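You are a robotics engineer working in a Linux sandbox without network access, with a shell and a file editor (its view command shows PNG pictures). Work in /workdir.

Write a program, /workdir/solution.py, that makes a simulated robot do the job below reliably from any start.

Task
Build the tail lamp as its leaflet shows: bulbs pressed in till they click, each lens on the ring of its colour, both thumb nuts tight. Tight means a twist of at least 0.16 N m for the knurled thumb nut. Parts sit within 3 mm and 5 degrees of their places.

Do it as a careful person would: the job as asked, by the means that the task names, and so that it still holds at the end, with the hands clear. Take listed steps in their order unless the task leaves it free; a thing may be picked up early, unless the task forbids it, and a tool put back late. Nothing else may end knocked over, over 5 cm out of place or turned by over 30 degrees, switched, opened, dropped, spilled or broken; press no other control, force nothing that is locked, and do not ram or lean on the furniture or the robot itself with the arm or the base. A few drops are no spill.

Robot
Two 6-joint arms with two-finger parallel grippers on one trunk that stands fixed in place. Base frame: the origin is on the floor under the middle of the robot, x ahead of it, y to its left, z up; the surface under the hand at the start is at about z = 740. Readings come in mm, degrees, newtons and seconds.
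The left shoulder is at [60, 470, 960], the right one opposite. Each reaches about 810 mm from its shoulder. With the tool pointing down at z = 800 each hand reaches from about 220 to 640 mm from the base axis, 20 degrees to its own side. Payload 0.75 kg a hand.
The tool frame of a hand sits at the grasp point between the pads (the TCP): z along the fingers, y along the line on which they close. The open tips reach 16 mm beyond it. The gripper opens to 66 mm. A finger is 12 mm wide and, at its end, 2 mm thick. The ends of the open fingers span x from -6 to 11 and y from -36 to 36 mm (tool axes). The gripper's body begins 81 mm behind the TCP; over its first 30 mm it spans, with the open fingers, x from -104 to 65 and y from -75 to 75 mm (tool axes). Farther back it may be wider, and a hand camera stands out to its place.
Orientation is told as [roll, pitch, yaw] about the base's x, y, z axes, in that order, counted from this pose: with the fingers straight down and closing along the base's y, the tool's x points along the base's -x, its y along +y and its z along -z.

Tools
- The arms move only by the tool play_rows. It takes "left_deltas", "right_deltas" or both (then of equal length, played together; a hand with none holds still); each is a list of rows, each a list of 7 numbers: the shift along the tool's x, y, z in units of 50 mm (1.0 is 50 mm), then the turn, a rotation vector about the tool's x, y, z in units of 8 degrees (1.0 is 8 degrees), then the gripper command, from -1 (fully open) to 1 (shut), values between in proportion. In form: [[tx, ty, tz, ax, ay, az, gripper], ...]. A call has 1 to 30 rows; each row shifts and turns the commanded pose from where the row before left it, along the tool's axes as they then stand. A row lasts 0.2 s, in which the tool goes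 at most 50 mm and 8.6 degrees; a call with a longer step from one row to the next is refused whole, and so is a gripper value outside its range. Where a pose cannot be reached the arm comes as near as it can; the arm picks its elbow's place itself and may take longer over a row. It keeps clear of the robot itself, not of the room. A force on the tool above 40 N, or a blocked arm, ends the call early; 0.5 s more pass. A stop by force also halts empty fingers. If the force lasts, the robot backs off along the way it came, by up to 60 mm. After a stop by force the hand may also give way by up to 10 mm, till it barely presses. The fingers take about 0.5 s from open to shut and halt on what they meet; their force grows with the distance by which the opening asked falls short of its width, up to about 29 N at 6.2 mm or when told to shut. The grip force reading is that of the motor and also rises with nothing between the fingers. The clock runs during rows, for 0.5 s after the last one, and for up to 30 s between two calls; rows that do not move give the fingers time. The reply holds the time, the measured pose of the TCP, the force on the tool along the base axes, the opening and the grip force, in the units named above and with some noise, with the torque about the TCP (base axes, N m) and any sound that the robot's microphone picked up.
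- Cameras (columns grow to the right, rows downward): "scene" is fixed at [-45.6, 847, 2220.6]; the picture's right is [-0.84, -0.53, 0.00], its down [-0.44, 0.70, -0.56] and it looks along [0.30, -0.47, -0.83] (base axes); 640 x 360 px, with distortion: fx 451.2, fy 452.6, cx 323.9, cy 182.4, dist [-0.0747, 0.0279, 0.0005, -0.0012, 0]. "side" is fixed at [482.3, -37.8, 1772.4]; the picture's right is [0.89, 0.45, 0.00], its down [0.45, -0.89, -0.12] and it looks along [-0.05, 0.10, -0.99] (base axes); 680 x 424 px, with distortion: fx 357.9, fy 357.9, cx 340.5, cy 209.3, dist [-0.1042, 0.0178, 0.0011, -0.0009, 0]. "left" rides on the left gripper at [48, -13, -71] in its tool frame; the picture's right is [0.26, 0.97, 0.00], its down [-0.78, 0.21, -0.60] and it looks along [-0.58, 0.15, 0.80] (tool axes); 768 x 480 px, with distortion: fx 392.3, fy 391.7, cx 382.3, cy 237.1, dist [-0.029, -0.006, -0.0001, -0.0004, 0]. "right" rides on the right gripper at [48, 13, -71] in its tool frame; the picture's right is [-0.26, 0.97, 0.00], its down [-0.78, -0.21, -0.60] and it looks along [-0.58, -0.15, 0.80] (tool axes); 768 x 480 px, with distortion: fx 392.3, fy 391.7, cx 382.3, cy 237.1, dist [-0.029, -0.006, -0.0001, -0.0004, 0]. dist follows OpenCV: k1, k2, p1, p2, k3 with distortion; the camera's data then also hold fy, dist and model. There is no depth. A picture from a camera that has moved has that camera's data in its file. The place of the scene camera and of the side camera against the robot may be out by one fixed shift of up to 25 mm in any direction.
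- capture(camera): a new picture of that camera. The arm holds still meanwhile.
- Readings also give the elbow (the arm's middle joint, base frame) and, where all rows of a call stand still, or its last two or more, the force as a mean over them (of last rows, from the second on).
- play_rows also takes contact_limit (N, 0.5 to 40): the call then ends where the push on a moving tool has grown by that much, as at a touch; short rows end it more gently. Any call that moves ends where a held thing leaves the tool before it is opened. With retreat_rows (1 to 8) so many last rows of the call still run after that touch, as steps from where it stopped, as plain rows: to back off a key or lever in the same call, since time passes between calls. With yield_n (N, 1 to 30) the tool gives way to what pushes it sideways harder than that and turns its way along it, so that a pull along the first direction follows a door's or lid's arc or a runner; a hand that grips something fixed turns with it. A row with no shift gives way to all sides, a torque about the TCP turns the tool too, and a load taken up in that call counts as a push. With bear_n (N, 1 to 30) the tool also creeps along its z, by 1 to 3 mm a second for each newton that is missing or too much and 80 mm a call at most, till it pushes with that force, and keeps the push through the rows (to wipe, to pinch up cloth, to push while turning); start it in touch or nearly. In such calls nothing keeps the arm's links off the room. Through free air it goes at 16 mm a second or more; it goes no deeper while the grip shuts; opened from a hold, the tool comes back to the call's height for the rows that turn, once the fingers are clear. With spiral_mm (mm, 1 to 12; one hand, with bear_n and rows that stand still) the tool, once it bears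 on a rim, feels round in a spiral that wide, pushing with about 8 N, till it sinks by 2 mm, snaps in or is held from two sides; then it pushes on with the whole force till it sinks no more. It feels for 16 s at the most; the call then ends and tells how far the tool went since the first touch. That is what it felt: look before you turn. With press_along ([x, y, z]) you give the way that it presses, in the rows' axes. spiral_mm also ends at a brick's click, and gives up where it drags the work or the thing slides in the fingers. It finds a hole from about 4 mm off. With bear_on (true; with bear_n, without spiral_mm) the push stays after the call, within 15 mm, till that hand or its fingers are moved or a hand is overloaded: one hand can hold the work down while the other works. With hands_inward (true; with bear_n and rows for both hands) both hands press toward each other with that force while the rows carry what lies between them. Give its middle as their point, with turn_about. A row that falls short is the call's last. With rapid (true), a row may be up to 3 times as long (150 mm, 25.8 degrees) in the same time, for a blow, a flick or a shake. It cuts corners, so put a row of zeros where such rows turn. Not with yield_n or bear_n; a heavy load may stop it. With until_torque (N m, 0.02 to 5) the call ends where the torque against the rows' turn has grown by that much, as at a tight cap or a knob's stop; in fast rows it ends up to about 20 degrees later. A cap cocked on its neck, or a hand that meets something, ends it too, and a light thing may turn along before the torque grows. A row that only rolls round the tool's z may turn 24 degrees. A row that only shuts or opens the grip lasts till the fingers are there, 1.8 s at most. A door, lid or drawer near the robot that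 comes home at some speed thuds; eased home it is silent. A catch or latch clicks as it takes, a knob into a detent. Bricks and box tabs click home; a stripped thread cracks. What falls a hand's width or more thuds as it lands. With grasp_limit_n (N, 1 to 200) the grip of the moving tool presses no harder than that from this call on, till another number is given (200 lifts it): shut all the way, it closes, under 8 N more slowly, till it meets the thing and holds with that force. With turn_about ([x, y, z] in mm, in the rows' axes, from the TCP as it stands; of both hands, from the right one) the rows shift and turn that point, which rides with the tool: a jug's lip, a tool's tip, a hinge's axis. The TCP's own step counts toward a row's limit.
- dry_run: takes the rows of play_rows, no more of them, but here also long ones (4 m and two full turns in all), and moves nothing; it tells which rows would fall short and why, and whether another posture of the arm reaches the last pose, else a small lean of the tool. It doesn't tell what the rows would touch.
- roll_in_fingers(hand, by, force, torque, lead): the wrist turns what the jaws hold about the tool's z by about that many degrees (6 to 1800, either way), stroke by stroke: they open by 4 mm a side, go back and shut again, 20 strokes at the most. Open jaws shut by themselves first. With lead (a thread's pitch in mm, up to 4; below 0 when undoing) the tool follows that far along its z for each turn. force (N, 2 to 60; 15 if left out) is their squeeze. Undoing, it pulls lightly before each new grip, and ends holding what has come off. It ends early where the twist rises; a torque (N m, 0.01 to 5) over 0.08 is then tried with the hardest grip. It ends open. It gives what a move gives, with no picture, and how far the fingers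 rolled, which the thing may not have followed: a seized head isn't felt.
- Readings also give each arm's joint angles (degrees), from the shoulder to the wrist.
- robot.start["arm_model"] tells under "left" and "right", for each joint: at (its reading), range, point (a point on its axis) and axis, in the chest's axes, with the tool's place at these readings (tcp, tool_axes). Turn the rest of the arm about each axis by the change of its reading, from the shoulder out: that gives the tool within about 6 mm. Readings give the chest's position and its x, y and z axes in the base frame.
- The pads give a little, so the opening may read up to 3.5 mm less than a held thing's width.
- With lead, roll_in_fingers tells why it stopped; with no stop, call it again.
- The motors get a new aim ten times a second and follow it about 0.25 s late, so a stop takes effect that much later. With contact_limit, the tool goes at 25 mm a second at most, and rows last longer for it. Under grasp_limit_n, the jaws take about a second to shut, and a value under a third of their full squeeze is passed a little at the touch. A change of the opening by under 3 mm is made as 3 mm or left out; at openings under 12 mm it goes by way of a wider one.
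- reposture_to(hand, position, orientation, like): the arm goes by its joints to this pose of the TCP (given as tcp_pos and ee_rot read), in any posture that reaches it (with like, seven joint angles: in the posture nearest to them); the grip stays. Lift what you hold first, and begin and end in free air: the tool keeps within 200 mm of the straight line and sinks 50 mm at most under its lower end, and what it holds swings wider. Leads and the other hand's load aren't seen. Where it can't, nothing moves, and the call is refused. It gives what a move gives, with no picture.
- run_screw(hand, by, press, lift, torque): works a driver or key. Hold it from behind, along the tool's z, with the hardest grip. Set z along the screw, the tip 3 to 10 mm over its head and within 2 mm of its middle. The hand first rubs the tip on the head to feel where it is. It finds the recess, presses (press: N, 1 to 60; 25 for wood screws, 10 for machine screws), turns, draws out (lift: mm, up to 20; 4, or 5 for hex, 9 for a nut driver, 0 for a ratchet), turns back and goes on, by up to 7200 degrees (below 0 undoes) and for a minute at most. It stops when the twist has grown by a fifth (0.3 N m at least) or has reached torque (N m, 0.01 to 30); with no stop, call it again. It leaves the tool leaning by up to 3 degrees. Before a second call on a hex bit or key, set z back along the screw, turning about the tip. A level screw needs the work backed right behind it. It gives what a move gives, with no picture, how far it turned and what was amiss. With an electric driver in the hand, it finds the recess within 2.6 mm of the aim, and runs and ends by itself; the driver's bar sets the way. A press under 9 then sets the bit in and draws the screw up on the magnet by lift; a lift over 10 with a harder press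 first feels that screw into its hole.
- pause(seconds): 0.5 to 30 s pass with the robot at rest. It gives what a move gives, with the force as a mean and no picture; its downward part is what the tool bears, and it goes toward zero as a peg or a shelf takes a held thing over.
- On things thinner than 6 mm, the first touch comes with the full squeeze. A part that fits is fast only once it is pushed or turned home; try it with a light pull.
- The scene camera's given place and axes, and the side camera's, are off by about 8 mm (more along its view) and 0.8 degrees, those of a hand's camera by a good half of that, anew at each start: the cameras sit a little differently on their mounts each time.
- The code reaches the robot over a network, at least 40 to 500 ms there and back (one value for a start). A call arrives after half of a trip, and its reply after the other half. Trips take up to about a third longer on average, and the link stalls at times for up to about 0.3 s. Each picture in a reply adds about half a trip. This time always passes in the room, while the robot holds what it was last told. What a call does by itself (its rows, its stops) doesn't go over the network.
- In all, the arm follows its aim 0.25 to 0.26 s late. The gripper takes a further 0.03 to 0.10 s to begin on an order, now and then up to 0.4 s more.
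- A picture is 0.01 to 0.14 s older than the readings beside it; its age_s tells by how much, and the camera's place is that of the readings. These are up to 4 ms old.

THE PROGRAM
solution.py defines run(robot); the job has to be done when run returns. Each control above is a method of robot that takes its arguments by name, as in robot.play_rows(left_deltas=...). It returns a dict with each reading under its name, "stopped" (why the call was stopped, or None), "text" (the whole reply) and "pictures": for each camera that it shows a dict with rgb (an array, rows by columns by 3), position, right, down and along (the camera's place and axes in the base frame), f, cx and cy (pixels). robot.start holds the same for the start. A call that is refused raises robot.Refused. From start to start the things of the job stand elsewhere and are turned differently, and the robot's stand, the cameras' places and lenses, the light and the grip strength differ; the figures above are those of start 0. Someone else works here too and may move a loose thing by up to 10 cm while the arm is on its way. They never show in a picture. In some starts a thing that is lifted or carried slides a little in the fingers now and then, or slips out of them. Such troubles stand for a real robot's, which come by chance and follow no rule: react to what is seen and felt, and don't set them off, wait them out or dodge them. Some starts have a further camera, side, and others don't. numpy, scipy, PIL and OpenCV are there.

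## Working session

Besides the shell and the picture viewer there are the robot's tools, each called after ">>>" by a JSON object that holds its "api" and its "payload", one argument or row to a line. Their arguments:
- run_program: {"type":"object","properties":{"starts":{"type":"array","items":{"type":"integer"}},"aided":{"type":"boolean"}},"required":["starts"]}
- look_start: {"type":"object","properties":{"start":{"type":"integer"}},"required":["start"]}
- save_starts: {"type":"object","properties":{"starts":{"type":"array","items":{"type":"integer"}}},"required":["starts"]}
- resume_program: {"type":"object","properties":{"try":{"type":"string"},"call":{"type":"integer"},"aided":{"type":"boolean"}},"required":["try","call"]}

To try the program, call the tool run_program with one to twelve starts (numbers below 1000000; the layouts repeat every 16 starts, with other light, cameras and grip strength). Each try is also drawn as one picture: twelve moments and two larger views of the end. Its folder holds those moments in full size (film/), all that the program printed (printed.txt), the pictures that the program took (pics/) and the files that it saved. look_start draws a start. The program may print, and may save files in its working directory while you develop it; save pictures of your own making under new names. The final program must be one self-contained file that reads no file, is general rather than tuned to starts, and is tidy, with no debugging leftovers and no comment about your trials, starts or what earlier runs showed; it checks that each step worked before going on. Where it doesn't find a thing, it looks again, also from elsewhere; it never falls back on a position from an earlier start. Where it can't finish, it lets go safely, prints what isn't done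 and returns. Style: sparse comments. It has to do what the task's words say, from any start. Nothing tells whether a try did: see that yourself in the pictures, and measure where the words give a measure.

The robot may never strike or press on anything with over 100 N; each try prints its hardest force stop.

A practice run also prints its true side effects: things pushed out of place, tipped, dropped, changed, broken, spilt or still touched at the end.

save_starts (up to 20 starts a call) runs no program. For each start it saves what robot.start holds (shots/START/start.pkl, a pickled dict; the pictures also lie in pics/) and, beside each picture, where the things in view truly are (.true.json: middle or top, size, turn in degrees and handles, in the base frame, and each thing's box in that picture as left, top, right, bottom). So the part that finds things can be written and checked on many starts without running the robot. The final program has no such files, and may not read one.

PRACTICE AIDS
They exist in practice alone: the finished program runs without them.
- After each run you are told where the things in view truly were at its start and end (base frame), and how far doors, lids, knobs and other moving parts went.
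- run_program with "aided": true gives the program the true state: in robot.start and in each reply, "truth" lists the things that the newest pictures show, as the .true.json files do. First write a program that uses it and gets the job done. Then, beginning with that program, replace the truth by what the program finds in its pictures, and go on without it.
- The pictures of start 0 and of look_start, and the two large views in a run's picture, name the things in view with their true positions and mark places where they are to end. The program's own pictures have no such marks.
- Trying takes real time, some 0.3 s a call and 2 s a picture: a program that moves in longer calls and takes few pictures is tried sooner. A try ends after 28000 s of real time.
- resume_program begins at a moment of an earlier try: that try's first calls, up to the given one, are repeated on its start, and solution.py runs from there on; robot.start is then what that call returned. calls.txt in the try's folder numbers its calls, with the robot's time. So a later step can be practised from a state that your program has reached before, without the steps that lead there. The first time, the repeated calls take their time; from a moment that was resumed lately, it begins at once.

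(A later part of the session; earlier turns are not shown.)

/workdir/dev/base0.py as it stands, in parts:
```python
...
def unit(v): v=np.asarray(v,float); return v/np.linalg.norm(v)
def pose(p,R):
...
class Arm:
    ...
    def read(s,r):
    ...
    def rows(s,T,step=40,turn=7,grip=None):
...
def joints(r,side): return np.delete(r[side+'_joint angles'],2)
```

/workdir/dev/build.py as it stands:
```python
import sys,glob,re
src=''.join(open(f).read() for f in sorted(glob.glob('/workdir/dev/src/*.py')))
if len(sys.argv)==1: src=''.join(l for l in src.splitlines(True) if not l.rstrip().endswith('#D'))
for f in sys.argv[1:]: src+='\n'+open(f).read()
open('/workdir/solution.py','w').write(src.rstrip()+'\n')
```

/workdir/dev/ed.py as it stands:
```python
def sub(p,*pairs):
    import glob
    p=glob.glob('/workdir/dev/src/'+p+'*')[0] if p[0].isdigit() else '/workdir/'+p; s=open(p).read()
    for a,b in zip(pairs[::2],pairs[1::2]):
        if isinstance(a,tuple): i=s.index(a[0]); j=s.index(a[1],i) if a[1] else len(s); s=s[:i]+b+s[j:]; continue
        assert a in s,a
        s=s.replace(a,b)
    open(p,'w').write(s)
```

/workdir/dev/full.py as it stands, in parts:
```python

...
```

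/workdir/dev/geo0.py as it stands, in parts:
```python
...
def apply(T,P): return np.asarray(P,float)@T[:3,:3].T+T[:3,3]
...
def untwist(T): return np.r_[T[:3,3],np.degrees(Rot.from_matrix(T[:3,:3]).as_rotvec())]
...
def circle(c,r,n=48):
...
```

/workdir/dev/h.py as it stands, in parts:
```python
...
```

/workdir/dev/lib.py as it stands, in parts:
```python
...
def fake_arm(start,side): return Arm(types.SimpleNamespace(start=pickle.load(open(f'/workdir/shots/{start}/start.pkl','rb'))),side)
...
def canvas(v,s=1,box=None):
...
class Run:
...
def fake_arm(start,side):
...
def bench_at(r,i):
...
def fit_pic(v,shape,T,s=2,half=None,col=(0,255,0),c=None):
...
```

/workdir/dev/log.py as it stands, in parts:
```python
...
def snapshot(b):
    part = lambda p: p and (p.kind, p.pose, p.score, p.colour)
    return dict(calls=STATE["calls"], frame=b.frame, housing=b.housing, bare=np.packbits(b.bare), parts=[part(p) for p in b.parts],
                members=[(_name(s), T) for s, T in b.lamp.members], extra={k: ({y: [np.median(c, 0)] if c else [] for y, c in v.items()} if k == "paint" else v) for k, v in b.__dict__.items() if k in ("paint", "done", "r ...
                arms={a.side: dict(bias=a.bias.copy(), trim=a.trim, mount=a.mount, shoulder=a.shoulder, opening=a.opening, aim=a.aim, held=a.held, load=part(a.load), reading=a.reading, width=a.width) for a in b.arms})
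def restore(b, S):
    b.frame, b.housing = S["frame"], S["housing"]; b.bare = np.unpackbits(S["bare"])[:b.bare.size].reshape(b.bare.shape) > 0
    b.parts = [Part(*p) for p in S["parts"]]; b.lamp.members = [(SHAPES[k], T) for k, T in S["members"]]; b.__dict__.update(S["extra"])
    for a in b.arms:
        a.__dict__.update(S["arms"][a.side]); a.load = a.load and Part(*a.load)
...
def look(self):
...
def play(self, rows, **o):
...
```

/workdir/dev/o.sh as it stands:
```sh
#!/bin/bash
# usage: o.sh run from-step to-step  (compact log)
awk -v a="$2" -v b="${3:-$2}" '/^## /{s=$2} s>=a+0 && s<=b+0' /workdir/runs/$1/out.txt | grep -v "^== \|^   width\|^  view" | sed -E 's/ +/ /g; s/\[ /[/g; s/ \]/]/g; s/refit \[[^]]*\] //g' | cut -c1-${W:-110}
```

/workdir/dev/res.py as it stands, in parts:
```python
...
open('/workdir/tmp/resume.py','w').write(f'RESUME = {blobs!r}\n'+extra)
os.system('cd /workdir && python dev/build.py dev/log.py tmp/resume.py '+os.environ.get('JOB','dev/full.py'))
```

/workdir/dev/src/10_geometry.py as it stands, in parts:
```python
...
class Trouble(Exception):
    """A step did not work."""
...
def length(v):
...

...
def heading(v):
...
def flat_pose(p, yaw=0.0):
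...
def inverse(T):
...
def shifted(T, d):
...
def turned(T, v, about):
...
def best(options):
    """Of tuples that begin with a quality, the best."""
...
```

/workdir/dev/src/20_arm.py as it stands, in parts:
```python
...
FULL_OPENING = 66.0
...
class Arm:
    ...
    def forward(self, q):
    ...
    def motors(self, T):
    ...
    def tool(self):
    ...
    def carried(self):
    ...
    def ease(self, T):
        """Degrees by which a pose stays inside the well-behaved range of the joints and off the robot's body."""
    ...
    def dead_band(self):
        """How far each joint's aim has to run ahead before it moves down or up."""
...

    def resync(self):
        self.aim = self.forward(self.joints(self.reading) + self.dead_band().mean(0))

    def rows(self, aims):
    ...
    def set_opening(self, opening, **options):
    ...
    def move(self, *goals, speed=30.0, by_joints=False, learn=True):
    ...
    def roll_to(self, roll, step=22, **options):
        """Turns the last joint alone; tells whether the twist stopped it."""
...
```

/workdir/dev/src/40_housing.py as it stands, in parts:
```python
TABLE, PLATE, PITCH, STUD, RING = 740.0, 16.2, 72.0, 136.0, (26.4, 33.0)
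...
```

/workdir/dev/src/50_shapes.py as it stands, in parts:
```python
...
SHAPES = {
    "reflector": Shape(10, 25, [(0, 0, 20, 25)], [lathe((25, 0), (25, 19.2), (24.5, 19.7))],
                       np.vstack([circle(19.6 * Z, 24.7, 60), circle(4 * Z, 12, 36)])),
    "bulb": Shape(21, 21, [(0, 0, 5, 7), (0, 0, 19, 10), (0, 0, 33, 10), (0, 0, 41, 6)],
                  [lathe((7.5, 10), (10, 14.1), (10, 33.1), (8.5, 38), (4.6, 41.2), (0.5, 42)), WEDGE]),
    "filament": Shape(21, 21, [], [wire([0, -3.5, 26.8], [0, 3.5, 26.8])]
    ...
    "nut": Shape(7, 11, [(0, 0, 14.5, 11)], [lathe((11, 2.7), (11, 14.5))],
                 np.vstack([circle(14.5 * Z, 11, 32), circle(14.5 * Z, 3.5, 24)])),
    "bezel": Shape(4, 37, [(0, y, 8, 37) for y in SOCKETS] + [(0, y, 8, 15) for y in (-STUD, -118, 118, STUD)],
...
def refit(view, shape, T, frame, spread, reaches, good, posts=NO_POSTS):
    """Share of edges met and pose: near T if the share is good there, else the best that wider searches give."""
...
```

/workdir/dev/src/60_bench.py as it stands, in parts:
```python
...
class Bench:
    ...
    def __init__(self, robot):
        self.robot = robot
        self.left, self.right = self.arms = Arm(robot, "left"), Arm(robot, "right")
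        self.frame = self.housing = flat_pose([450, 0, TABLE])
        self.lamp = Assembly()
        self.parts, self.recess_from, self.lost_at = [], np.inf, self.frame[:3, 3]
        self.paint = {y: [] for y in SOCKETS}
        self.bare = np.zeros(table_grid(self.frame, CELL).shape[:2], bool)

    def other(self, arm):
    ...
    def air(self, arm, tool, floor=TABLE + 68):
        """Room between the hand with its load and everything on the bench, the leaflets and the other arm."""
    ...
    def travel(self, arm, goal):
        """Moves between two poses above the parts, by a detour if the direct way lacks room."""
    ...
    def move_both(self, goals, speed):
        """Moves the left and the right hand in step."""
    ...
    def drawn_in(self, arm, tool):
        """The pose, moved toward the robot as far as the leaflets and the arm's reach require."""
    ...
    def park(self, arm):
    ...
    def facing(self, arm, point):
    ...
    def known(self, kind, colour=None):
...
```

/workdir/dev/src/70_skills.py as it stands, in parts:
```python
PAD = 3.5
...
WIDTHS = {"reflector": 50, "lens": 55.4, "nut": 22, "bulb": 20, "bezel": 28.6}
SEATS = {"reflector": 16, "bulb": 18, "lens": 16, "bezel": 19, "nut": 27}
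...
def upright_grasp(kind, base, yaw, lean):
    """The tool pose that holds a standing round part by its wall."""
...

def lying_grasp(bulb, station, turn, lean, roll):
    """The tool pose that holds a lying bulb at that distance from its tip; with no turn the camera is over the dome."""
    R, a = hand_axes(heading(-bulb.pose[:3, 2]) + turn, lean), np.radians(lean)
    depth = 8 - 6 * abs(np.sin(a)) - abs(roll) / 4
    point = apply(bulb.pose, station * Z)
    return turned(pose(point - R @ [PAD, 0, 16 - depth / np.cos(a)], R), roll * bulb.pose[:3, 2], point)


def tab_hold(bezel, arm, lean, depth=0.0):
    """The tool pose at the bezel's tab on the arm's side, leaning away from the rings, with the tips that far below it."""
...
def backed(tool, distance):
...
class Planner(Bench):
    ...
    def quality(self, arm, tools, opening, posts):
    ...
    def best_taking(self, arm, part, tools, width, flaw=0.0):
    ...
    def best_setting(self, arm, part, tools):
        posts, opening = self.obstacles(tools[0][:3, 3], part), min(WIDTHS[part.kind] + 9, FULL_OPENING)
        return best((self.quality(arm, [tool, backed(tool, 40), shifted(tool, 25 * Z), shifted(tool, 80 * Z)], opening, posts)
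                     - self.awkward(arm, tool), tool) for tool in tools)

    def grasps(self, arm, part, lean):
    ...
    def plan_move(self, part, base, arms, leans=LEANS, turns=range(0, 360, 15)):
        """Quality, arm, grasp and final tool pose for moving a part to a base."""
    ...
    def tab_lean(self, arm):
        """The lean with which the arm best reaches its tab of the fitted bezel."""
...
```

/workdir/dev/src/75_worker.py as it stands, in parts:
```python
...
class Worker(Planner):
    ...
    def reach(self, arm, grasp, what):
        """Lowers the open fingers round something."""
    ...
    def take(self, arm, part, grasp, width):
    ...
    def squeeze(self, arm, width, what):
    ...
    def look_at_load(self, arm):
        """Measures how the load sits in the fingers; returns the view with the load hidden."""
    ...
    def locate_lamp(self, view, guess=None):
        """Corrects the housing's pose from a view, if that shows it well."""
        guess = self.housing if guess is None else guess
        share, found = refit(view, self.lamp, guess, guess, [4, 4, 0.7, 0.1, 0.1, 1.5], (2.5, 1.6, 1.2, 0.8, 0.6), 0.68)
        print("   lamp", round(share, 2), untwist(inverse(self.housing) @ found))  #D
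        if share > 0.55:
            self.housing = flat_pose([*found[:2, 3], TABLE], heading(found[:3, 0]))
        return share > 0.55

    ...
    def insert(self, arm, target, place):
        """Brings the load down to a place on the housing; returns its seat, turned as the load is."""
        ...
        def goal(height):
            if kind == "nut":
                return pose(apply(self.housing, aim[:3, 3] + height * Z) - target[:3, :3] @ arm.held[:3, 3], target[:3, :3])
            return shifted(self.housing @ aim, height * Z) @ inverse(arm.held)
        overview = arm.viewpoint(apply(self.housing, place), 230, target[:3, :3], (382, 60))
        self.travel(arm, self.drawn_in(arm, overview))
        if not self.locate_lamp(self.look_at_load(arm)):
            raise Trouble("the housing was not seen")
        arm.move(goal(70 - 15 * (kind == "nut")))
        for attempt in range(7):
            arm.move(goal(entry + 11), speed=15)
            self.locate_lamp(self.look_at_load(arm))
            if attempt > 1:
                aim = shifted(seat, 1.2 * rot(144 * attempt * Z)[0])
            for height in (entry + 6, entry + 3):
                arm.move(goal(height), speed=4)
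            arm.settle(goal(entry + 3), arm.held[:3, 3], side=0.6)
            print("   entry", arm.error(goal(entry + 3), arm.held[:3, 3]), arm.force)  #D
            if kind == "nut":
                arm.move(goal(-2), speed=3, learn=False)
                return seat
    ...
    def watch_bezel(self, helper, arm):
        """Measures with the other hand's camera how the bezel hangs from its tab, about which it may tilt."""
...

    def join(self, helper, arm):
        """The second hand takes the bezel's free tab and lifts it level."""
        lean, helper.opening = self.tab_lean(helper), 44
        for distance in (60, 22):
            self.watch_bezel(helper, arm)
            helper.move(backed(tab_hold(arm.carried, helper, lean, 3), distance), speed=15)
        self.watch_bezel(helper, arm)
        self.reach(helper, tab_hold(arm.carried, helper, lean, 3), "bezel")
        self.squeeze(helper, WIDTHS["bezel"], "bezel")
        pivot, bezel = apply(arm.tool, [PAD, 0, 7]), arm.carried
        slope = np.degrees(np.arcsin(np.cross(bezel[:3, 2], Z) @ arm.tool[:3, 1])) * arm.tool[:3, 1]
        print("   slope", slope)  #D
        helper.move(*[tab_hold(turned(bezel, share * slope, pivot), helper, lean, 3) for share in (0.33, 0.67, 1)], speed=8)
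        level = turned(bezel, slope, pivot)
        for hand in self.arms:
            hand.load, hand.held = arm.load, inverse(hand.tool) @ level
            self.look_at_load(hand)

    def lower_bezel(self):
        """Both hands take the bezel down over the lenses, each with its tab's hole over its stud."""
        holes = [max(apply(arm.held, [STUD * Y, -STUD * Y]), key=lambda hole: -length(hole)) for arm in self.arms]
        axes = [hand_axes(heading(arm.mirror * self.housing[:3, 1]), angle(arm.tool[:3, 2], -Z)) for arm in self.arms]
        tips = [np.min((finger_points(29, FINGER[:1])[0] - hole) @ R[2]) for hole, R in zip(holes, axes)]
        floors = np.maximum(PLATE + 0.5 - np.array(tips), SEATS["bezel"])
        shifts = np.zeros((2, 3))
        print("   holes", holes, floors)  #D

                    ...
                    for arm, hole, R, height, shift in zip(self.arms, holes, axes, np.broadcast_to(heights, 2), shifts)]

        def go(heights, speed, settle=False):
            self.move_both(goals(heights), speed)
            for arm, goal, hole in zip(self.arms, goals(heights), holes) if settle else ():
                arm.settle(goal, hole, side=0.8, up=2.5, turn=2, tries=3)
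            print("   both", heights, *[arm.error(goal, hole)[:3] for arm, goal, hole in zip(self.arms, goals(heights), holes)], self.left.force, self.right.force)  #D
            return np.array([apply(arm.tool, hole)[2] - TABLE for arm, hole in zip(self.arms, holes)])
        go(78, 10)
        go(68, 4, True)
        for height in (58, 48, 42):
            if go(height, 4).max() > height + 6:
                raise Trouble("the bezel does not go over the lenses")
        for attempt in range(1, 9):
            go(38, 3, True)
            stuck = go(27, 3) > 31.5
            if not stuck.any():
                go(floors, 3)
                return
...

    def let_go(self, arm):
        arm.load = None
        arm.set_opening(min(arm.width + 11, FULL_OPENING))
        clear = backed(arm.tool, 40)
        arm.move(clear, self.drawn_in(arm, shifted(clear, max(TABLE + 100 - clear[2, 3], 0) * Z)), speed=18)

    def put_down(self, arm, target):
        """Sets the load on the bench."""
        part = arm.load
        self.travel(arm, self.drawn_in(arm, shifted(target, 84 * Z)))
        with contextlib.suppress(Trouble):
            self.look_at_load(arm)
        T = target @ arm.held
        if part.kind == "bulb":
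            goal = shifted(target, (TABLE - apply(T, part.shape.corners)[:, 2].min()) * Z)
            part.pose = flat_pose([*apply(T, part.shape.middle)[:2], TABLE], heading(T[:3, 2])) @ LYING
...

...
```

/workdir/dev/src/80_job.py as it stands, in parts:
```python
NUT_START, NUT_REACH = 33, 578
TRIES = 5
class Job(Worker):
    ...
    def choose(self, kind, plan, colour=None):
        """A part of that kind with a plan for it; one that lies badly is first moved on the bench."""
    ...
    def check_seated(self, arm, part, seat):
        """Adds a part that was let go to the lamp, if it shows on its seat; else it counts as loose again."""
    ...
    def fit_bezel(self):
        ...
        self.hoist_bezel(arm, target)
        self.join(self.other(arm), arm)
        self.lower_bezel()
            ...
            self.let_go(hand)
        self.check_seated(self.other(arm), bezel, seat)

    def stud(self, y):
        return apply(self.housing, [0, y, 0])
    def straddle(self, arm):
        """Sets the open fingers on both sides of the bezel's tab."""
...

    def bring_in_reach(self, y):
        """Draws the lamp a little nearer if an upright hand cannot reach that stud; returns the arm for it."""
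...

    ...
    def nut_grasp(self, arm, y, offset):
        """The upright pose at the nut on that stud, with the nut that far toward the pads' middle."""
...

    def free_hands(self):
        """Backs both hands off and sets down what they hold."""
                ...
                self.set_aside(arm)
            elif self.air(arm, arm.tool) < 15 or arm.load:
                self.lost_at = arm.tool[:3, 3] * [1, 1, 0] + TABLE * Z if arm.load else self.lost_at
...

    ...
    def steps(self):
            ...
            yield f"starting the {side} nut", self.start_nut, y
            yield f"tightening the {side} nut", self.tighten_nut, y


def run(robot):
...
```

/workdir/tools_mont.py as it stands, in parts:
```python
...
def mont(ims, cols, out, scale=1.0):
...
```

```bash
cd /workdir && ls shots | tr '\n' ' '; cat > tmp/reach.py <<'E'
exec(open('/workdir/dev/lib.py').read())
for k in sorted(map(int,os.listdir('shots'))):
    T=[t for f in glob.glob(f'shots/{k}/pics/*scene*.true.json') for t in (lambda d: d if isinstance(d,list) else d.get('things',d))(json.load(open(f)))]
    h=[t for t in T if 'housing' in t['name']]
    if not h: print(k,'none'); continue
    h=h[0]; H=flat_pose([*h['centre'][:2],740],h['yaw']+90)@flat_pose([5,0,0])
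    L,R=fake_arm(k,'left'),fake_arm(k,'right')
    print(k,H[:2,3].round(),round(heading(H[:3,0])),[round(length((apply(H,[0,y,0])-a.shoulder)[:2])) for a,y in ((L,STUD),(R,-STUD))],L.shoulder)
E
python tmp/reach.py
```

```text
0 1 10 11 12 13 14 15 2 3 4 5 6 7 8 9 0 [501.  61.] -2 [523, 588] [ 60. 470. 960.]
1 [482. -10.] 4 [537, 540] [ 60. 470. 960.]
2 [412.   1.] -4 [492, 479] [ 60. 470. 960.]
3 [455.  28.] -10 [520, 520] [ 60. 470. 960.]
4 [487. -51.] 0 [575, 512] [ 60. 470. 960.]
5 [424. 106.] 4 [421, 578] [ 60. 470. 960.]
6 [496. 126.] 0 [483, 634] [ 60. 470. 960.]
7 [420.  26.] 8 [461, 523] [ 60. 470. 960.]
8 [427. -55.] -1 [537, 459] [ 60. 470. 960.]
9 [404.  -6.] 1 [482, 477] [ 60. 470. 960.]
10 [439.  15.] 1 [494, 517] [ 60. 470. 960.]
11 [416.  53.] -6 [465, 517] [ 60. 470. 960.]
12 [ 470. -107.] -3 [607, 462] [ 60. 470. 960.]
13 [397. 104.] 6 [397, 562] [ 60. 470. 960.]
14 [451.  65.] -4 [483, 552] [ 60. 470. 960.]
15 [413. -24.] -3 [508, 464] [ 60. 470. 960.]
```

```bash
cd /workdir && cp -r dev/src tmp/src_before_nut && cat > tmp/e.py <<'E'
exec(open('/workdir/dev/ed.py').read())
sub('50','circle(14.5 * Z, 3.5, 24)','circle(14.5 * Z, 3.3, 24)')
sub('20','''    def resync(self):
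        self.aim = self.forward(self.joints(self.reading) + self.dead_band().mean(0))
''','''    def slack_aim(self):
        return self.forward(self.joints(self.reading) + self.dead_band().mean(0))

    def resync(self):
        self.aim = self.slack_aim()

    def relax(self):
        self.play(self.rows([self.slack_aim()]))
''')
sub('75',('    def join(self','    def lower_bezel'),'''    @contextlib.contextmanager
    def joined(self, helper, arm):
        """The second hand takes the bezel's free tab and lifts it level; on trouble it gives the bezel back."""
        lean, helper.opening = self.tab_lean(helper), 44
        for distance in (60, 22):
            self.watch_bezel(helper, arm)
            helper.move(backed(tab_hold(arm.carried, helper, lean, 3), distance), speed=15)
        self.watch_bezel(helper, arm)
        self.reach(helper, tab_hold(arm.carried, helper, lean, 3), "bezel")
        self.squeeze(helper, WIDTHS["bezel"], "bezel")
        pivot, bezel, hanging = apply(arm.tool, [PAD, 0, 7]), arm.carried, arm.held
        slope = np.degrees(np.arcsin(np.cross(bezel[:3, 2], Z) @ arm.tool[:3, 1])) * arm.tool[:3, 1]
        print("   slope", slope)  #D
        arc = [tab_hold(turned(bezel, share * slope, pivot), helper, lean, 3) for share in (0, 0.33, 0.67, 1)]
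        helper.move(*arc[1:], speed=8)
        heights = [hand.tool[2, 3] for hand in self.arms]
        try:
            for hand in self.arms:
                hand.load, hand.held = arm.load, inverse(hand.tool) @ turned(bezel, slope, pivot)
                self.look_at_load(hand)
            yield
        except Trouble:
            self.move_both([shifted(hand.tool, (z - hand.tool[2, 3]) * Z) for hand, z in zip(self.arms, heights)], 6)
            helper.move(*arc[::-1], speed=8)
            arm.held = hanging
            self.let_go(helper)
            raise
        self.let_go(*self.arms)

''',
('    def let_go','    def put_down'),'''    def let_go(self, *arms):
        for arm in arms:
            arm.load = None
            arm.set_opening(min(arm.width + 11, FULL_OPENING))
        for arm in arms:
            clear = backed(arm.tool, 40)
            arm.move(clear, self.drawn_in(arm, shifted(clear, max(TABLE + 100 - clear[2, 3], 0) * Z)), speed=18)

''',
'''        go(78, 10)
''','''        go(78, 10)
        [arm.look() for arm in self.arms]  #D
''',
'''        arm.move(goal(70 - 15 * (kind == "nut")))
''','''        arm.move(goal(70 - 15 * (kind == "nut")))
        if kind == "nut":
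            self.locate_lamp(self.look_at_load(arm))
            arm.move(goal(35)); arm.look()  #D
''',
'0.8, 0.6), 0.68)','0.8, 0.6), 0.75)','''        if share > 0.55:
            self.housing = flat''','''        if share > 0.62:
            self.housing = flat''','return share > 0.55','return share > 0.62')
sub('80',('        self.join(self.other','        self.check_seated(self.other(arm), bezel'),'''        with self.joined(self.other(arm), arm):
            self.lower_bezel()
''',
('    def bring_in_reach','    def free_hands'),'''    def slide_lamp(self, goal):
        for arm in self.arms:
            self.straddle(arm)
        for arm in self.arms:
            self.squeeze(arm, WIDTHS["bezel"], "bezel")
        self.move_both([goal @ inverse(self.housing) @ arm.tool for arm in self.arms], 4)
        self.housing = goal
        self.let_go(*self.arms)
        self.locate_lamp(self.left.look())

    def bring_in_reach(self, y):
        """Draws the lamp a little nearer if an upright hand cannot reach that stud; returns the arm for it."""
        arm = self.left if y > 0 else self.right
        toward = (arm.shoulder - self.stud(y)) * [1, 1, 0]
        if length(toward) > NUT_REACH + 6:
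            x, along, _ = unit(toward) @ self.housing[:3, :3]
            shift = np.array([2.5 * x, along, 0]) * (length(toward) - NUT_REACH) / (2.5 * x * x + along * along)
            self.slide_lamp(self.housing @ flat_pose(shift * [0.5, 1, 0], -np.degrees(shift[0] / (2 * y))))
        return arm

    def follow(self, y, point):
        """Notes that the stud at y has come to that point; the lamp swings about its other end."""
        along = unit((point - self.stud(-y)) * [1, 1, 0]) * np.sign(y)
        self.housing = flat_pose([*(point - y * along)[:2], TABLE], heading(along) - 90)

    def stroke(self, arm, y, start, end, step, torque):
        """Takes the nut anew and turns it; returns the twist that it met, which is the torque if that stopped it."""
        arm.roll_to(start)
        shape, seat = self.lamp.members[-1]
        T = self.housing @ seat
        share, found = refit(arm.look(), shape, T, T, [3, 3, 0.5, 0.1, 0.1, 0.01], (2, 1.2, 0.8, 0.5), 0.78)
        print("   nut", round(share, 2), (found - T)[:3, 3])  #D
        if share < 0.6:
            raise Trouble("the nut was not seen on its stud")
        self.follow(y, found[:3, 3])
        self.reach(arm, nut_grasp(found[:3, 3], heading(-arm.tool[:3, 0])), "nut")
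        arm.relax()
        held = apply(inverse(arm.tool), found[:3, 3]) * [1, 0, 1]
        self.squeeze(arm, WIDTHS["nut"], "nut")
        twist = torque if arm.roll_to(end, step, until_torque=torque) else min(arm.torque[2], 0.99 * torque)
        print("   stroke", round(twist, 3), torque, round(arm.roll), arm.width, arm.torque[2], round(apply(arm.tool, 16 * Z)[2] - TABLE, 1), held, seat[2, 3].round(1))  #D
        self.follow(y, apply(arm.tool, held))
        self.lamp.members[-1] = shape, pose([0, y, max(seat[2, 3] - (arm.roll - start) / 360, SEATS["nut"])])
        arm.set_opening(34)
        arm.relax()
        return twist

    def has_caught(self, arm, y):
        """Tries the held nut with a light pull: the lamp comes along if the nut is on its stud."""
        here = arm.tool
        arm.move(shifted(here, Z - 7 * self.housing[:3, 0]), speed=3, learn=False)
        before, view = self.housing, self.look_at_load(arm)
        self.follow(y, arm.carried[:3, 3])
        if not self.locate_lamp(view) and not self.locate_lamp(view, before):
            raise Trouble("the housing was not seen")
        miss = length((arm.carried[:3, 3] - self.stud(y))[:2])
        print("   caught", miss)  #D
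        if miss < 3.5:
            arm.move(here, speed=3, learn=False)
            self.follow(y, arm.carried[:3, 3])
        return miss < 3.5

    def start_nut(self, y):
        arm, place = self.bring_in_reach(y), np.array([0, y, NUT_START], float)
        _, grasp, target, nut = self.choose("nut", lambda nut: self.plan_move(nut, apply(self.housing, place), [arm], [0]))
        self.take(arm, nut, grasp, WIDTHS["nut"])
        for _ in range(4):
            seat = self.insert(arm, target, place)
            arm.roll_to(FULL_ROLL, 15, until_torque=0.15)
            if self.has_caught(arm, y):
                arm.load = None
                arm.set_opening(34)
                self.lamp.members.append((nut.shape, shifted(seat, -0.5 * Z)))
                return
            arm.move(shifted(arm.tool, 55 * Z), speed=8)
        raise Trouble("the nut does not take to its stud")

    def tighten_nut(self, y):
        arm = self.left if y > 0 else self.right
        helper = self.other(arm)
        if length(arm.tool[:3, 3] - self.stud(y)) > 80:
            arm.opening, base = 34, apply(self.housing, self.lamp.members[-1][1][:3, 3])
            self.travel(arm, self.drawn_in(arm, backed(nut_grasp(base, self.facing(arm, base)), 70)))
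            arm.move(backed(nut_grasp(base, self.facing(arm, base)), 20))
        self.straddle(helper)
        helper.set_opening(32)
        loose, firm = 2, 0
        for _ in range(28):
            if loose >= 2:
                loose = 2 * (self.stroke(arm, y, -FULL_ROLL, FULL_ROLL, 20, 0.12) < 0.12)
            else:
                twist = self.stroke(arm, y, 0, 24, 3, 0.3)
                loose, firm = (loose + 1) * (twist < 0.1), firm + (twist >= TIGHT)
            if firm >= 4 and twist > TIGHT + 0.03 or firm >= 7:
                break
        else:
            raise Trouble("the nut is not tight")
        self.let_go(arm, helper)
        self.park(helper)
        view = arm.look()
        self.locate_lamp(view)
        offset = self.offset(view, SHAPES["nut"], pose([0, y, SEATS["nut"]]), [0.3, 0.3, 3, 0.1, 0.1, 0.01])
        if offset is None or offset[2] > 2.5:
            raise Trouble("the nut is not down")

    def put_back(self):
        """Slides the lamp back if the work on the nuts has shifted it."""
        shift = untwist(inverse(self.home) @ self.housing)
        print("   shift", shift, untwist(inverse(self.frame) @ self.housing))  #D
        if length(shift[:3]) > 20 or length(shift[3:]) > 10:
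            self.slide_lamp(self.home)

''',
'NUT_START, NUT_REACH = 33, 578','NUT_START, NUT_REACH, FULL_ROLL, TIGHT = 33, 575, 163, 0.16',
'''        self.check_seated(self.other(arm), bezel, seat)
''','''        self.check_seated(self.other(arm), bezel, seat)
        self.home = self.housing
''',
'''            yield f"tightening the {side} nut", self.tighten_nut, y
''','''            yield f"tightening the {side} nut", self.tighten_nut, y
        yield "putting the lamp back", self.put_back
''',
'elif self.air(arm, arm.tool) < 15 or arm.load:','elif self.air(arm, arm.tool) < 15 or not arm.opening:')
sub('70','''def lying_grasp''','''def nut_grasp(base, yaw):
    """The tool pose that holds a nut on its stud, well inside the pads."""
    return upright_grasp("nut", base + 0.5 * Z, yaw, 0) @ pose(-1.5 * X)


def lying_grasp''')
sub('60','self.frame = self.housing = flat_pose([450, 0, TABLE])','self.frame = self.home = self.housing = flat_pose([450, 0, TABLE])')
sub('dev/log.py','"recess_from", "lost_at")','"recess_from", "lost_at", "home")','''b.frame, b.housing = S["frame"], S["housing"];''','''b.frame, b.housing = S["frame"], S["housing"]; b.home = b.housing;''')
E
python tmp/e.py && python dev/res.py 025_start32:11 022_start38:10 022_start44:10 TRIES=1
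```

```text
resume 025_start32 call 523
resume 022_start38 call 559
resume 022_start44 call 415
```

```bash
cd /workdir && python - <<'E'
import re
p='dev/src/80_job.py'; s=open(p).read()
s=s.replace('twist = torque if','felt = torque if').replace('round(twist, 3)','round(felt, 3)').replace('        return twist\n','        return felt\n').replace('twist = self.stroke','felt = self.stroke').replace('(twist < 0.1), firm + (twist >= TIGHT)','(felt < 0.1), firm + (felt >= TIGHT)').replace('and twist > TIGHT','and felt > TIGHT')
open(p,'w').write(s)
E
python dev/res.py 025_start32:11 022_start38:10 022_start44:10 TRIES=1
```

```text
resume 025_start32 call 523
resume 022_start38 call 559
resume 022_start44 call 415
```

>>> {"api": "resume_program", "payload": {
  "try": "025_start32",
  "call": 523
}}

```text
start 32: the program ran to its end; ended at 1209 s after 163 calls; force stops 0; side effects: none; picture: runs/026_start32/film.png
truly, at the start (base frame, mm): tail lamp housing middle [496.0, 61.0, 757.0], turned -92.0 degrees; lamp reflector middle [423.0, 276.0, 750.0], turned 88.0 degrees; orange lens middle [574.0, -297.0, 765.0], turned 123.0 degrees; lamp reflector middle [515.0, 296.0, 750.0], turned -14.0 degrees; red lens middle [330.0, -144.0, 765.0], turned 9.0 degrees; lamp reflector middle [603.0, 305.0, 750.0], turned 42.0 degrees; white lens middle [427.0, -238.0, 765.0], turned 146.0 degrees; chrome bezel middle [612.0, 57.0, 752.0], turned -92.0 degrees; wedge bulb middle [444.0, 404.0, 750.0], turned 142.0 degrees; wedge bulb middle [524.0, 369.0, 750.0], turned -45.0 degrees; wedge bulb middle [321.0, 137.0, 750.0], turned 105.0 degrees; knurled thumb nut middle [401.0, -114.0, 747.0], turned -56.0 degrees; knurled thumb nut middle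 [411.0, 27.0, 747.0], turned 27.0 degrees
truly, at the end (base frame, mm): tail lamp housing middle [492.0, 74.0, 757.0], turned -97.0 degrees; lamp reflector middle [499.0, 73.0, 766.0], turned 38.0 degrees; orange lens middle [507.0, 144.0, 781.0], turned 149.0 degrees; lamp reflector middle [508.0, 144.0, 766.0], turned -32.0 degrees; red lens middle [500.0, 73.0, 781.0], turned 95.0 degrees; lamp reflector middle [491.0, 1.0, 766.0], turned -53.0 degrees; white lens middle [492.0, 2.0, 781.0], turned 112.0 degrees; chrome bezel middle [499.0, 73.0, 763.0], turned -96.0 degrees; wedge bulb middle [491.0, 2.0, 779.0], turned 83.0 degrees; wedge bulb middle [507.0, 145.0, 779.0], turned -97.0 degrees; wedge bulb middle [499.0, 73.0, 779.0], turned -96.0 degrees; knurled thumb nut middle [401.0, -114.0, 747.0], turned -56.0 degrees; knurled thumb nut middle [515.0, 208.0, 774.0], turned -57.0 degrees; tail lamp leaflet middle [800.0, 147.0, 873.0], turned -98.0 degrees; kit box leaflet middle [728.0, -318.0, 873.0], turned 88.0 degrees; dirty filter middle [492.0, -454.0, 762.0], turned -89.0 degrees
truly, parts that move: blue kit box left side turns from 90 (shut) to 0 (open) degrees: 0 at the start, 0 to 0 on the way, 0 at the end; blue kit box left lid wing turns from 90 (shut) to 0 (open) degrees: 0 at the start, 0 to 0 on the way, 0 at the end
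!! trouble: no nut can be reached
GAVE UP starting the right nut no nut can be reached
calls 686 pictures 23 clock 1208.3 real 629 cpu 7
```

```bash
cd /workdir && W=130 dev/o.sh 026_start32 11 13 | grep -v "grasp error"; grep "view" runs/026_start32/out.txt | awk '{print $2,$5,$6}' | tr '\n' ';'; python dev/h.py 3 0.55 026:2 026:3 026:4 026:5 026:6 026:8
```

```text
## 11 starting the left nut
 plans [(-99.0, 1.0), (4.4, 0.91)]
 spot nut None 0.99 0.99 [0.33 -0.43 -0.]
 spot nut None 0.93 0.94 [-0.04 -0.27 0.]
 in hand 1.0 [0.6 -0.41 0.12 -1.11 -0.84 0.02]
 lamp 0.91 [-0.01 0.72 -0.27 -0.01 0.03 0.23]
 in hand 1.0 [0.1 -0.04 -0.13 -0.15 -0.08 0.01]
 lamp 0.82 [0.28 -0.3 -0.12 -0.02 0.02 -0.04]
 in hand 1.0 [-0.01 0.01 0.07 -0.13 -0.06 0.01]
 lamp 0.76 [-0.25 -0.25 -0.48 -0.02 0.03 -0.12]
 entry [-0.69 -0.39 0.06 -0.11 0.13 0.07] [1.7 -1.1 -1.2]
 in hand 0.98 [-0.27 0.26 -0.16 0.7 0.36 -0.]
 lamp 0.72 [1.67 0.37 0.24 0. -0.01 0.83]
 caught 0.4578771685664475
## 12 tightening the left nut
 lamp 0.89 [-1.1 -0.06 0.21 -0.01 0.03 -1.16]
 nut 0.92 [-0.77 0.27 0.21]
 stroke 0.03 0.12 163 21.6 0.03 35.8 [2.27 0. 19.07] 32.5
 nut 0.94 [0.09 0.26 0.24]
 stroke 0.01 0.12 163 21.8 0.01 35.2 [2.26 -0. 19.43] 31.6
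 nut 0.9 [0.37 0.57 0.27]
 stroke 0.04 0.12 163 22.0 0.04 34.0 [2.06 0. 19.43] 30.7
 nut 0.93 [0.28 0.39 0.24]
 stroke 0.01 0.12 163 22.1 0.01 32.8 [1.37 -0. 19.43] 29.8
 nut 0.9 [0.38 0.22 0.25]
 stroke 0.05 0.12 163 22.0 0.05 30.7 [2.01 0. 18.24] 28.9
 nut 0.91 [0.3 0.2 0.25]
 stroke 0.08 0.12 163 21.7 0.08 30.1 [1.84 -0. 18.7] 28.0
 nut 0.88 [-0.14 0.35 0.17]
 stroke 0.12 0.12 -15 21.7 -0.21 29.9 [2.64 0. 18.93] 27.1
 nut 0.96 [-0.11 0. 0.37]
 stroke 0.23 0.3 24 21.7 0.23 30.0 [2.71 0. 18.49] 27.0
 nut 0.97 [-0.13 0.34 0.32]
 stroke 0.19 0.3 24 21.6 0.19 29.8 [2.06 -0. 18.78] 27.0
 nut 0.99 [0.42 -0.32 0.26]
 stroke 0.24 0.3 24 21.6 0.24 30.8 [2.53 -0. 19.56] 27.0
 nut 0.99 [-0.08 0.38 0.37]
 stroke 0.21 0.3 24 21.6 0.21 30.9 [3.15 0. 19.46] 27.0
 lamp 0.89 [-1.23 0.14 0.39 0.01 0. -0.52]
 seated 1.0 [-0.09 0.14 0.85 -0. -0. -0.]
## 13 starting the right nut
 lamp 0.87 [0.11 -0.35 -0.14 0.04 0.01 0.16]
 lamp 0.85 [0.46 0.53 -0.18 -0.02 0.03 -0.33]
 lamp 0.83 [2.15 1.6 -0.18 0.02 0.04 0.05]
 plans [(-12.3, 1.0)]
 relay -99.0 []
!! trouble: no nut can be reached
GAVE UP starting the right nut no nut can be reached
checkpoint 523 view;0 take start_nut;1 take start_nut;2 look_at_load insert;3 look_at_load insert;4 insert start_nut;5 look_at_load insert;6 look_at_load has_caught;checkpoint 559 view;7 straddle tighten_nut;8 stroke tighten_nut;9 stroke tighten_nut;10 stroke tighten_nut;11 stroke tighten_nut;12 stroke tighten_nut;13 stroke tighten_nut;14 stroke tighten_nut;15 stroke tighten_nut;16 stroke tighten_nut;17 stroke tighten_nut;18 stroke tighten_nut;19 tighten_nut attempt;checkpoint 667 view;20 straddle slide_lamp;21 straddle slide_lamp;22 slide_lamp bring_in_reach;
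```

View /workdir/tmp/a.png

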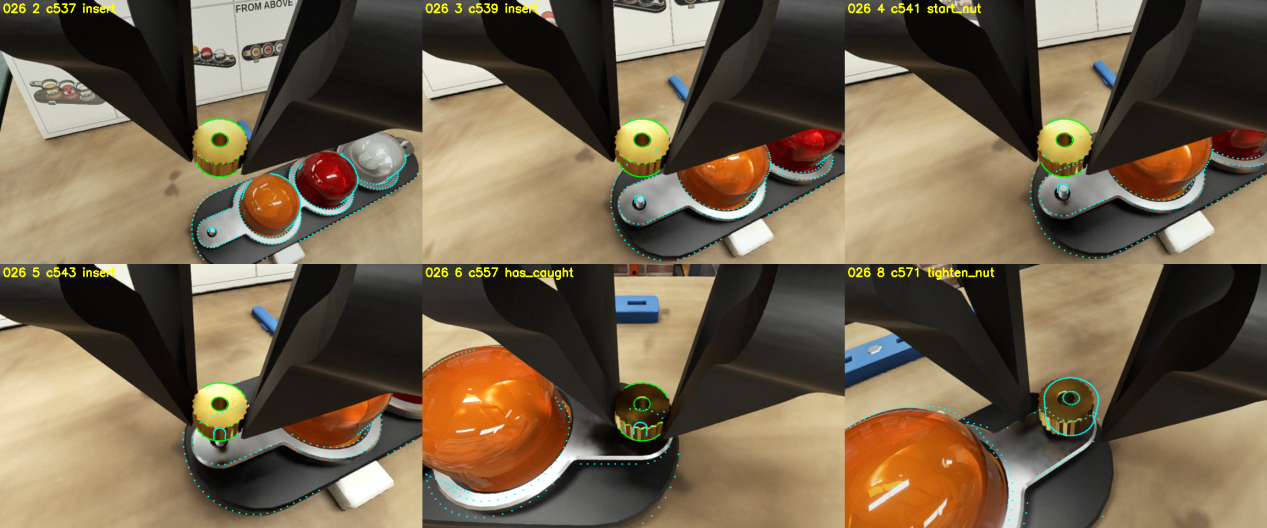

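```bash
cd /workdir && cat > tmp/t.py <<'E'
exec(open('/workdir/dev/lib.py').read())
r=Run('026'); b=bench_at(r,22); arm=b.right; nut=b.known('nut')[0]; print(nut.spot,b.stud(-STUD),length((b.stud(-STUD)-arm.shoulder)[:2]),arm.bias)
t,g=b.best_taking(arm,nut,b.grasps(arm,nut,0),22); print(t,arm.motors(g))
base=apply(b.housing,[0,-STUD,33])
for up in (0,25,55,80):
    T=shifted(upright_grasp('nut',base,b.facing(arm,base),0),up*Z); print(up,arm.ease(T),arm.motors(T))
print(fake_arm(0,'right').robot.start['arm_model']['right']['range'])
ims=[]
for i,box in ((5,(150,0,480,260)),(6,(270,0,600,260))):
    v=r.view(i); b2=bench_at(r,i+1); c=canvas(v,2,box); fit_pic(v,SHAPES['plate'],b2.housing,c=c); ims.append(c[0][::-1,::-1].copy())
mont(ims,2,'tmp/a.png',0.9)
E
python tmp/t.py
```

```text
[ 394.87 -123.54  740.  ] [474.09 -70.71 740.  ] 575.2416034984095 [  0.06   0.03   0.11   0.3   -1.21  -0.69   1.01  -2.48  -8.71  -0.43   0.29   0.2    0.46 -20.01   0.76  -0.07  -0.09   1.55]
5.985008483779338 [46.01 44.54 80.88 -0.16 55.66  2.25]
0 3.9226483207805956 [43.77 63.08 36.8  -0.19 81.21  2.09]
25 5.547518869658006 [43.77 61.45 35.21 -0.19 84.43  2.1 ]
55 4.730479181578971 [43.76 60.3  31.73 -0.19 89.05  2.1 ]
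80 -0.1855329040352558 [43.75 60.37 26.81 -0.19 93.9   2.1 ]
[[-175.0, 175.0], [-104.0, 70.0], [0.0, 0.0], [2.0, 178.0], [-175.0, 175.0], [-105.0, 126.0], [-175.0, 175.0]]
```

View /workdir/tmp/a.png

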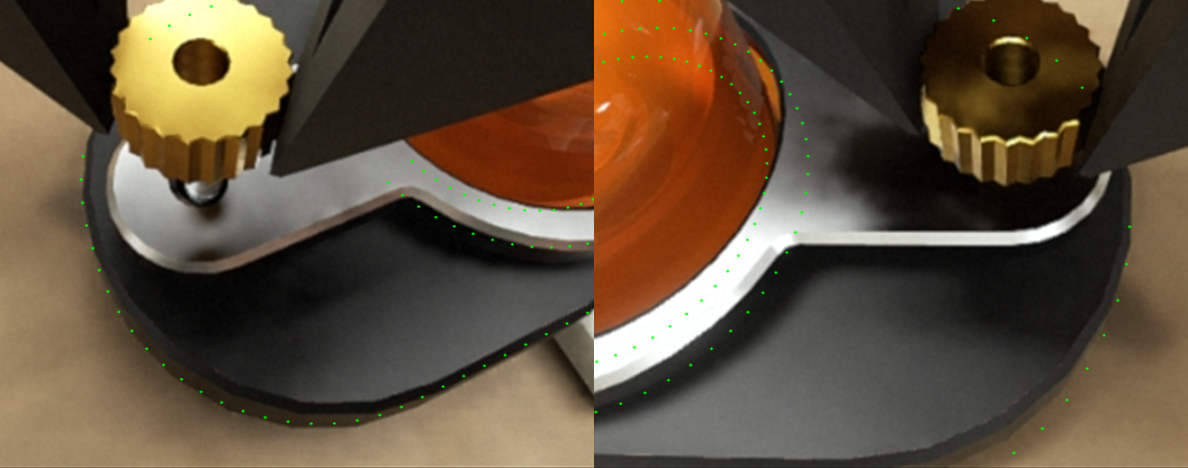

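```bash
cd /workdir && cat > tmp/e.py <<'E'
exec(open('/workdir/dev/ed.py').read())
sub('70','''        return best((self.quality(arm, [tool, backed(tool, 40), shifted(tool, 25 * Z), shifted(tool, 80 * Z)], opening, posts)''',
'''        high = (55 if part.kind == "nut" else 80) * Z
        return best((self.quality(arm, [tool, backed(tool, 40), shifted(tool, 25 * Z), shifted(tool, high)], opening, posts)''')
sub('80','33, 575, 163','33, 568, 163','NUT_REACH + 6','NUT_REACH + 8')
sub('75','''            arm.move(goal(35)); arm.look()  #D
''','')
E
python tmp/e.py; python dev/res.py 022_start38:10 022_start44:10 TRIES=1
```

```text
resume 022_start38 call 559
resume 022_start44 call 415
```

>>> {"api": "resume_program", "payload": {
  "try": "022_start38",
  "call": 559
}}

```text
start 38: the program ran to its end; ended at 1629 s after 368 calls; force stops 0; side effects: none; picture: runs/027_start38/film.png
truly, at the start (base frame, mm): tail lamp housing middle [491.0, 126.0, 757.0], turned -90.0 degrees; lamp reflector middle [334.0, 346.0, 750.0], turned 29.0 degrees; orange lens middle [375.0, -33.0, 765.0], turned 125.0 degrees; lamp reflector middle [508.0, 431.0, 750.0], turned 17.0 degrees; red lens middle [386.0, -174.0, 765.0], turned -84.0 degrees; lamp reflector middle [433.0, 343.0, 750.0], turned -104.0 degrees; white lens middle [485.0, -144.0, 765.0], turned 88.0 degrees; chrome bezel middle [612.0, 114.0, 752.0], turned -86.0 degrees; wedge bulb middle [555.0, 334.0, 750.0], turned -81.0 degrees; wedge bulb middle [413.0, 432.0, 750.0], turned 92.0 degrees; wedge bulb middle [324.0, 271.0, 750.0], turned -84.0 degrees; knurled thumb nut middle [491.0, 358.0, 747.0], turned 92.0 degrees; knurled thumb nut middle [440.0, -249.0, 747.0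], turned -106.0 degrees
truly, at the end (base frame, mm): tail lamp housing middle [491.0, 124.0, 757.0], turned -89.0 degrees; lamp reflector middle [499.0, 125.0, 766.0], turned 14.0 degrees; orange lens middle [497.0, 196.0, 781.0], turned 156.0 degrees; lamp reflector middle [499.0, 53.0, 766.0], turned -25.0 degrees; red lens middle [498.0, 125.0, 781.0], turned -53.0 degrees; lamp reflector middle [497.0, 197.0, 766.0], turned -118.0 degrees; white lens middle [499.0, 53.0, 781.0], turned 122.0 degrees; chrome bezel middle [498.0, 125.0, 763.0], turned -89.0 degrees; wedge bulb middle [498.0, 197.0, 779.0], turned -88.0 degrees; wedge bulb middle [499.0, 53.0, 779.0], turned -92.0 degrees; wedge bulb middle [498.0, 125.0, 779.0], turned -89.0 degrees; knurled thumb nut middle [497.0, 261.0, 774.0], turned -25.0 degrees; knurled thumb nut middle [500.0, -11.0, 774.0], turned -92.0 degrees; wing nut middle [529.0, -583.0, 873.0], turned -86.0 degrees; dirty filter middle [547.0, -406.0, 762.0], turned -83.0 degrees; air cleaner lid middle [533.0, -643.0, 866.0], turned -86.0 degrees
== checkpoint end call 927 view 56 clock 1628.5
ALL DONE, troubles: 0
calls 927 pictures 56 clock 1628.5 real 1608 cpu 8
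```

>>> {"api": "resume_program", "payload": {
  "try": "022_start44",
  "call": 415
}}

```text
start 44: the program ran to its end; ended at 729 s after 90 calls; force stops 0; side effects: tl bezel is still touched; picture: runs/028_start44/film.png
truly, at the start (base frame, mm): tail lamp housing middle [465.0, -107.0, 757.0], turned -93.0 degrees; lamp reflector middle [517.0, 136.0, 750.0], turned 4.0 degrees; orange lens middle [403.0, -363.0, 765.0], turned 166.0 degrees; lamp reflector middle [426.0, 219.0, 750.0], turned 151.0 degrees; red lens middle [351.0, -216.0, 765.0], turned -160.0 degrees; lamp reflector middle [592.0, 81.0, 750.0], turned 173.0 degrees; white lens middle [533.0, -432.0, 765.0], turned 74.0 degrees; chrome bezel middle [587.0, -114.0, 752.0], turned -93.0 degrees; wedge bulb middle [506.0, 210.0, 750.0], turned 158.0 degrees; wedge bulb middle [318.0, 192.0, 750.0], turned -114.0 degrees; wedge bulb middle [391.0, 89.0, 750.0], turned 142.0 degrees; knurled thumb nut middle [305.0, -376.0, 747.0], turned 157.0 degrees; knurled thumb nut middle [480.0, -341.0, 747.0], turned 38.0 degrees; kit box leaflet middle [696.0, -491.0, 873.0], turned 87.0 degrees; dirty filter middle [456.0, -622.0, 762.0], turned -90.0 degrees; tail lamp leaflet middle [761.0, 7.0, 873.0], turned -98.0 degrees
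truly, at the end (base frame, mm): tail lamp housing middle [468.0, -105.0, 757.0], turned -91.0 degrees; lamp reflector middle [476.0, -32.0, 766.0], turned -35.0 degrees; orange lens middle [476.0, -32.0, 781.0], turned -102.0 degrees; lamp reflector middle [473.0, -176.0, 766.0], turned -178.0 degrees; red lens middle [474.0, -104.0, 781.0], turned -156.0 degrees; lamp reflector middle [475.0, -104.0, 766.0], turned -172.0 degrees; white lens middle [472.0, -176.0, 781.0], turned 47.0 degrees; chrome bezel middle [483.0, -114.0, 844.0], turned -93.0 degrees; wedge bulb middle [474.0, -177.0, 779.0], turned 89.0 degrees; wedge bulb middle [477.0, -33.0, 779.0], turned 90.0 degrees; knurled thumb nut middle [305.0, -376.0, 747.0], turned 157.0 degrees; knurled thumb nut middle [480.0, -341.0, 747.0], turned 38.0 degrees; tail lamp leaflet middle [761.0, 7.0, 873.0], turned -98.0 degrees; kit box leaflet middle [696.0, -491.0, 873.0], turned 87.0 degrees; dirty filter middle [456.0, -622.0, 762.0], turned -90.0 degrees; blue kit box left lid wing middle [894.0, -324.0, 741.0], turned to 0.0 degrees (shut 90.0, open 0.0)
truly, parts that move: blue kit box left back ear turns from 90 (shut) to 0 (open) degrees: 0 at the start, 0 to 0 on the way, 0 at the end; blue kit box left lid wing turns from 90 (shut) to 0 (open) degrees: 0 at the start, 0 to 0 on the way, 0 at the end
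!! trouble: the bezel does not go over the studs
GAVE UP bezel the bezel does not go over the studs
calls 505 pictures 12 clock 729.2 real 405 cpu 4
```

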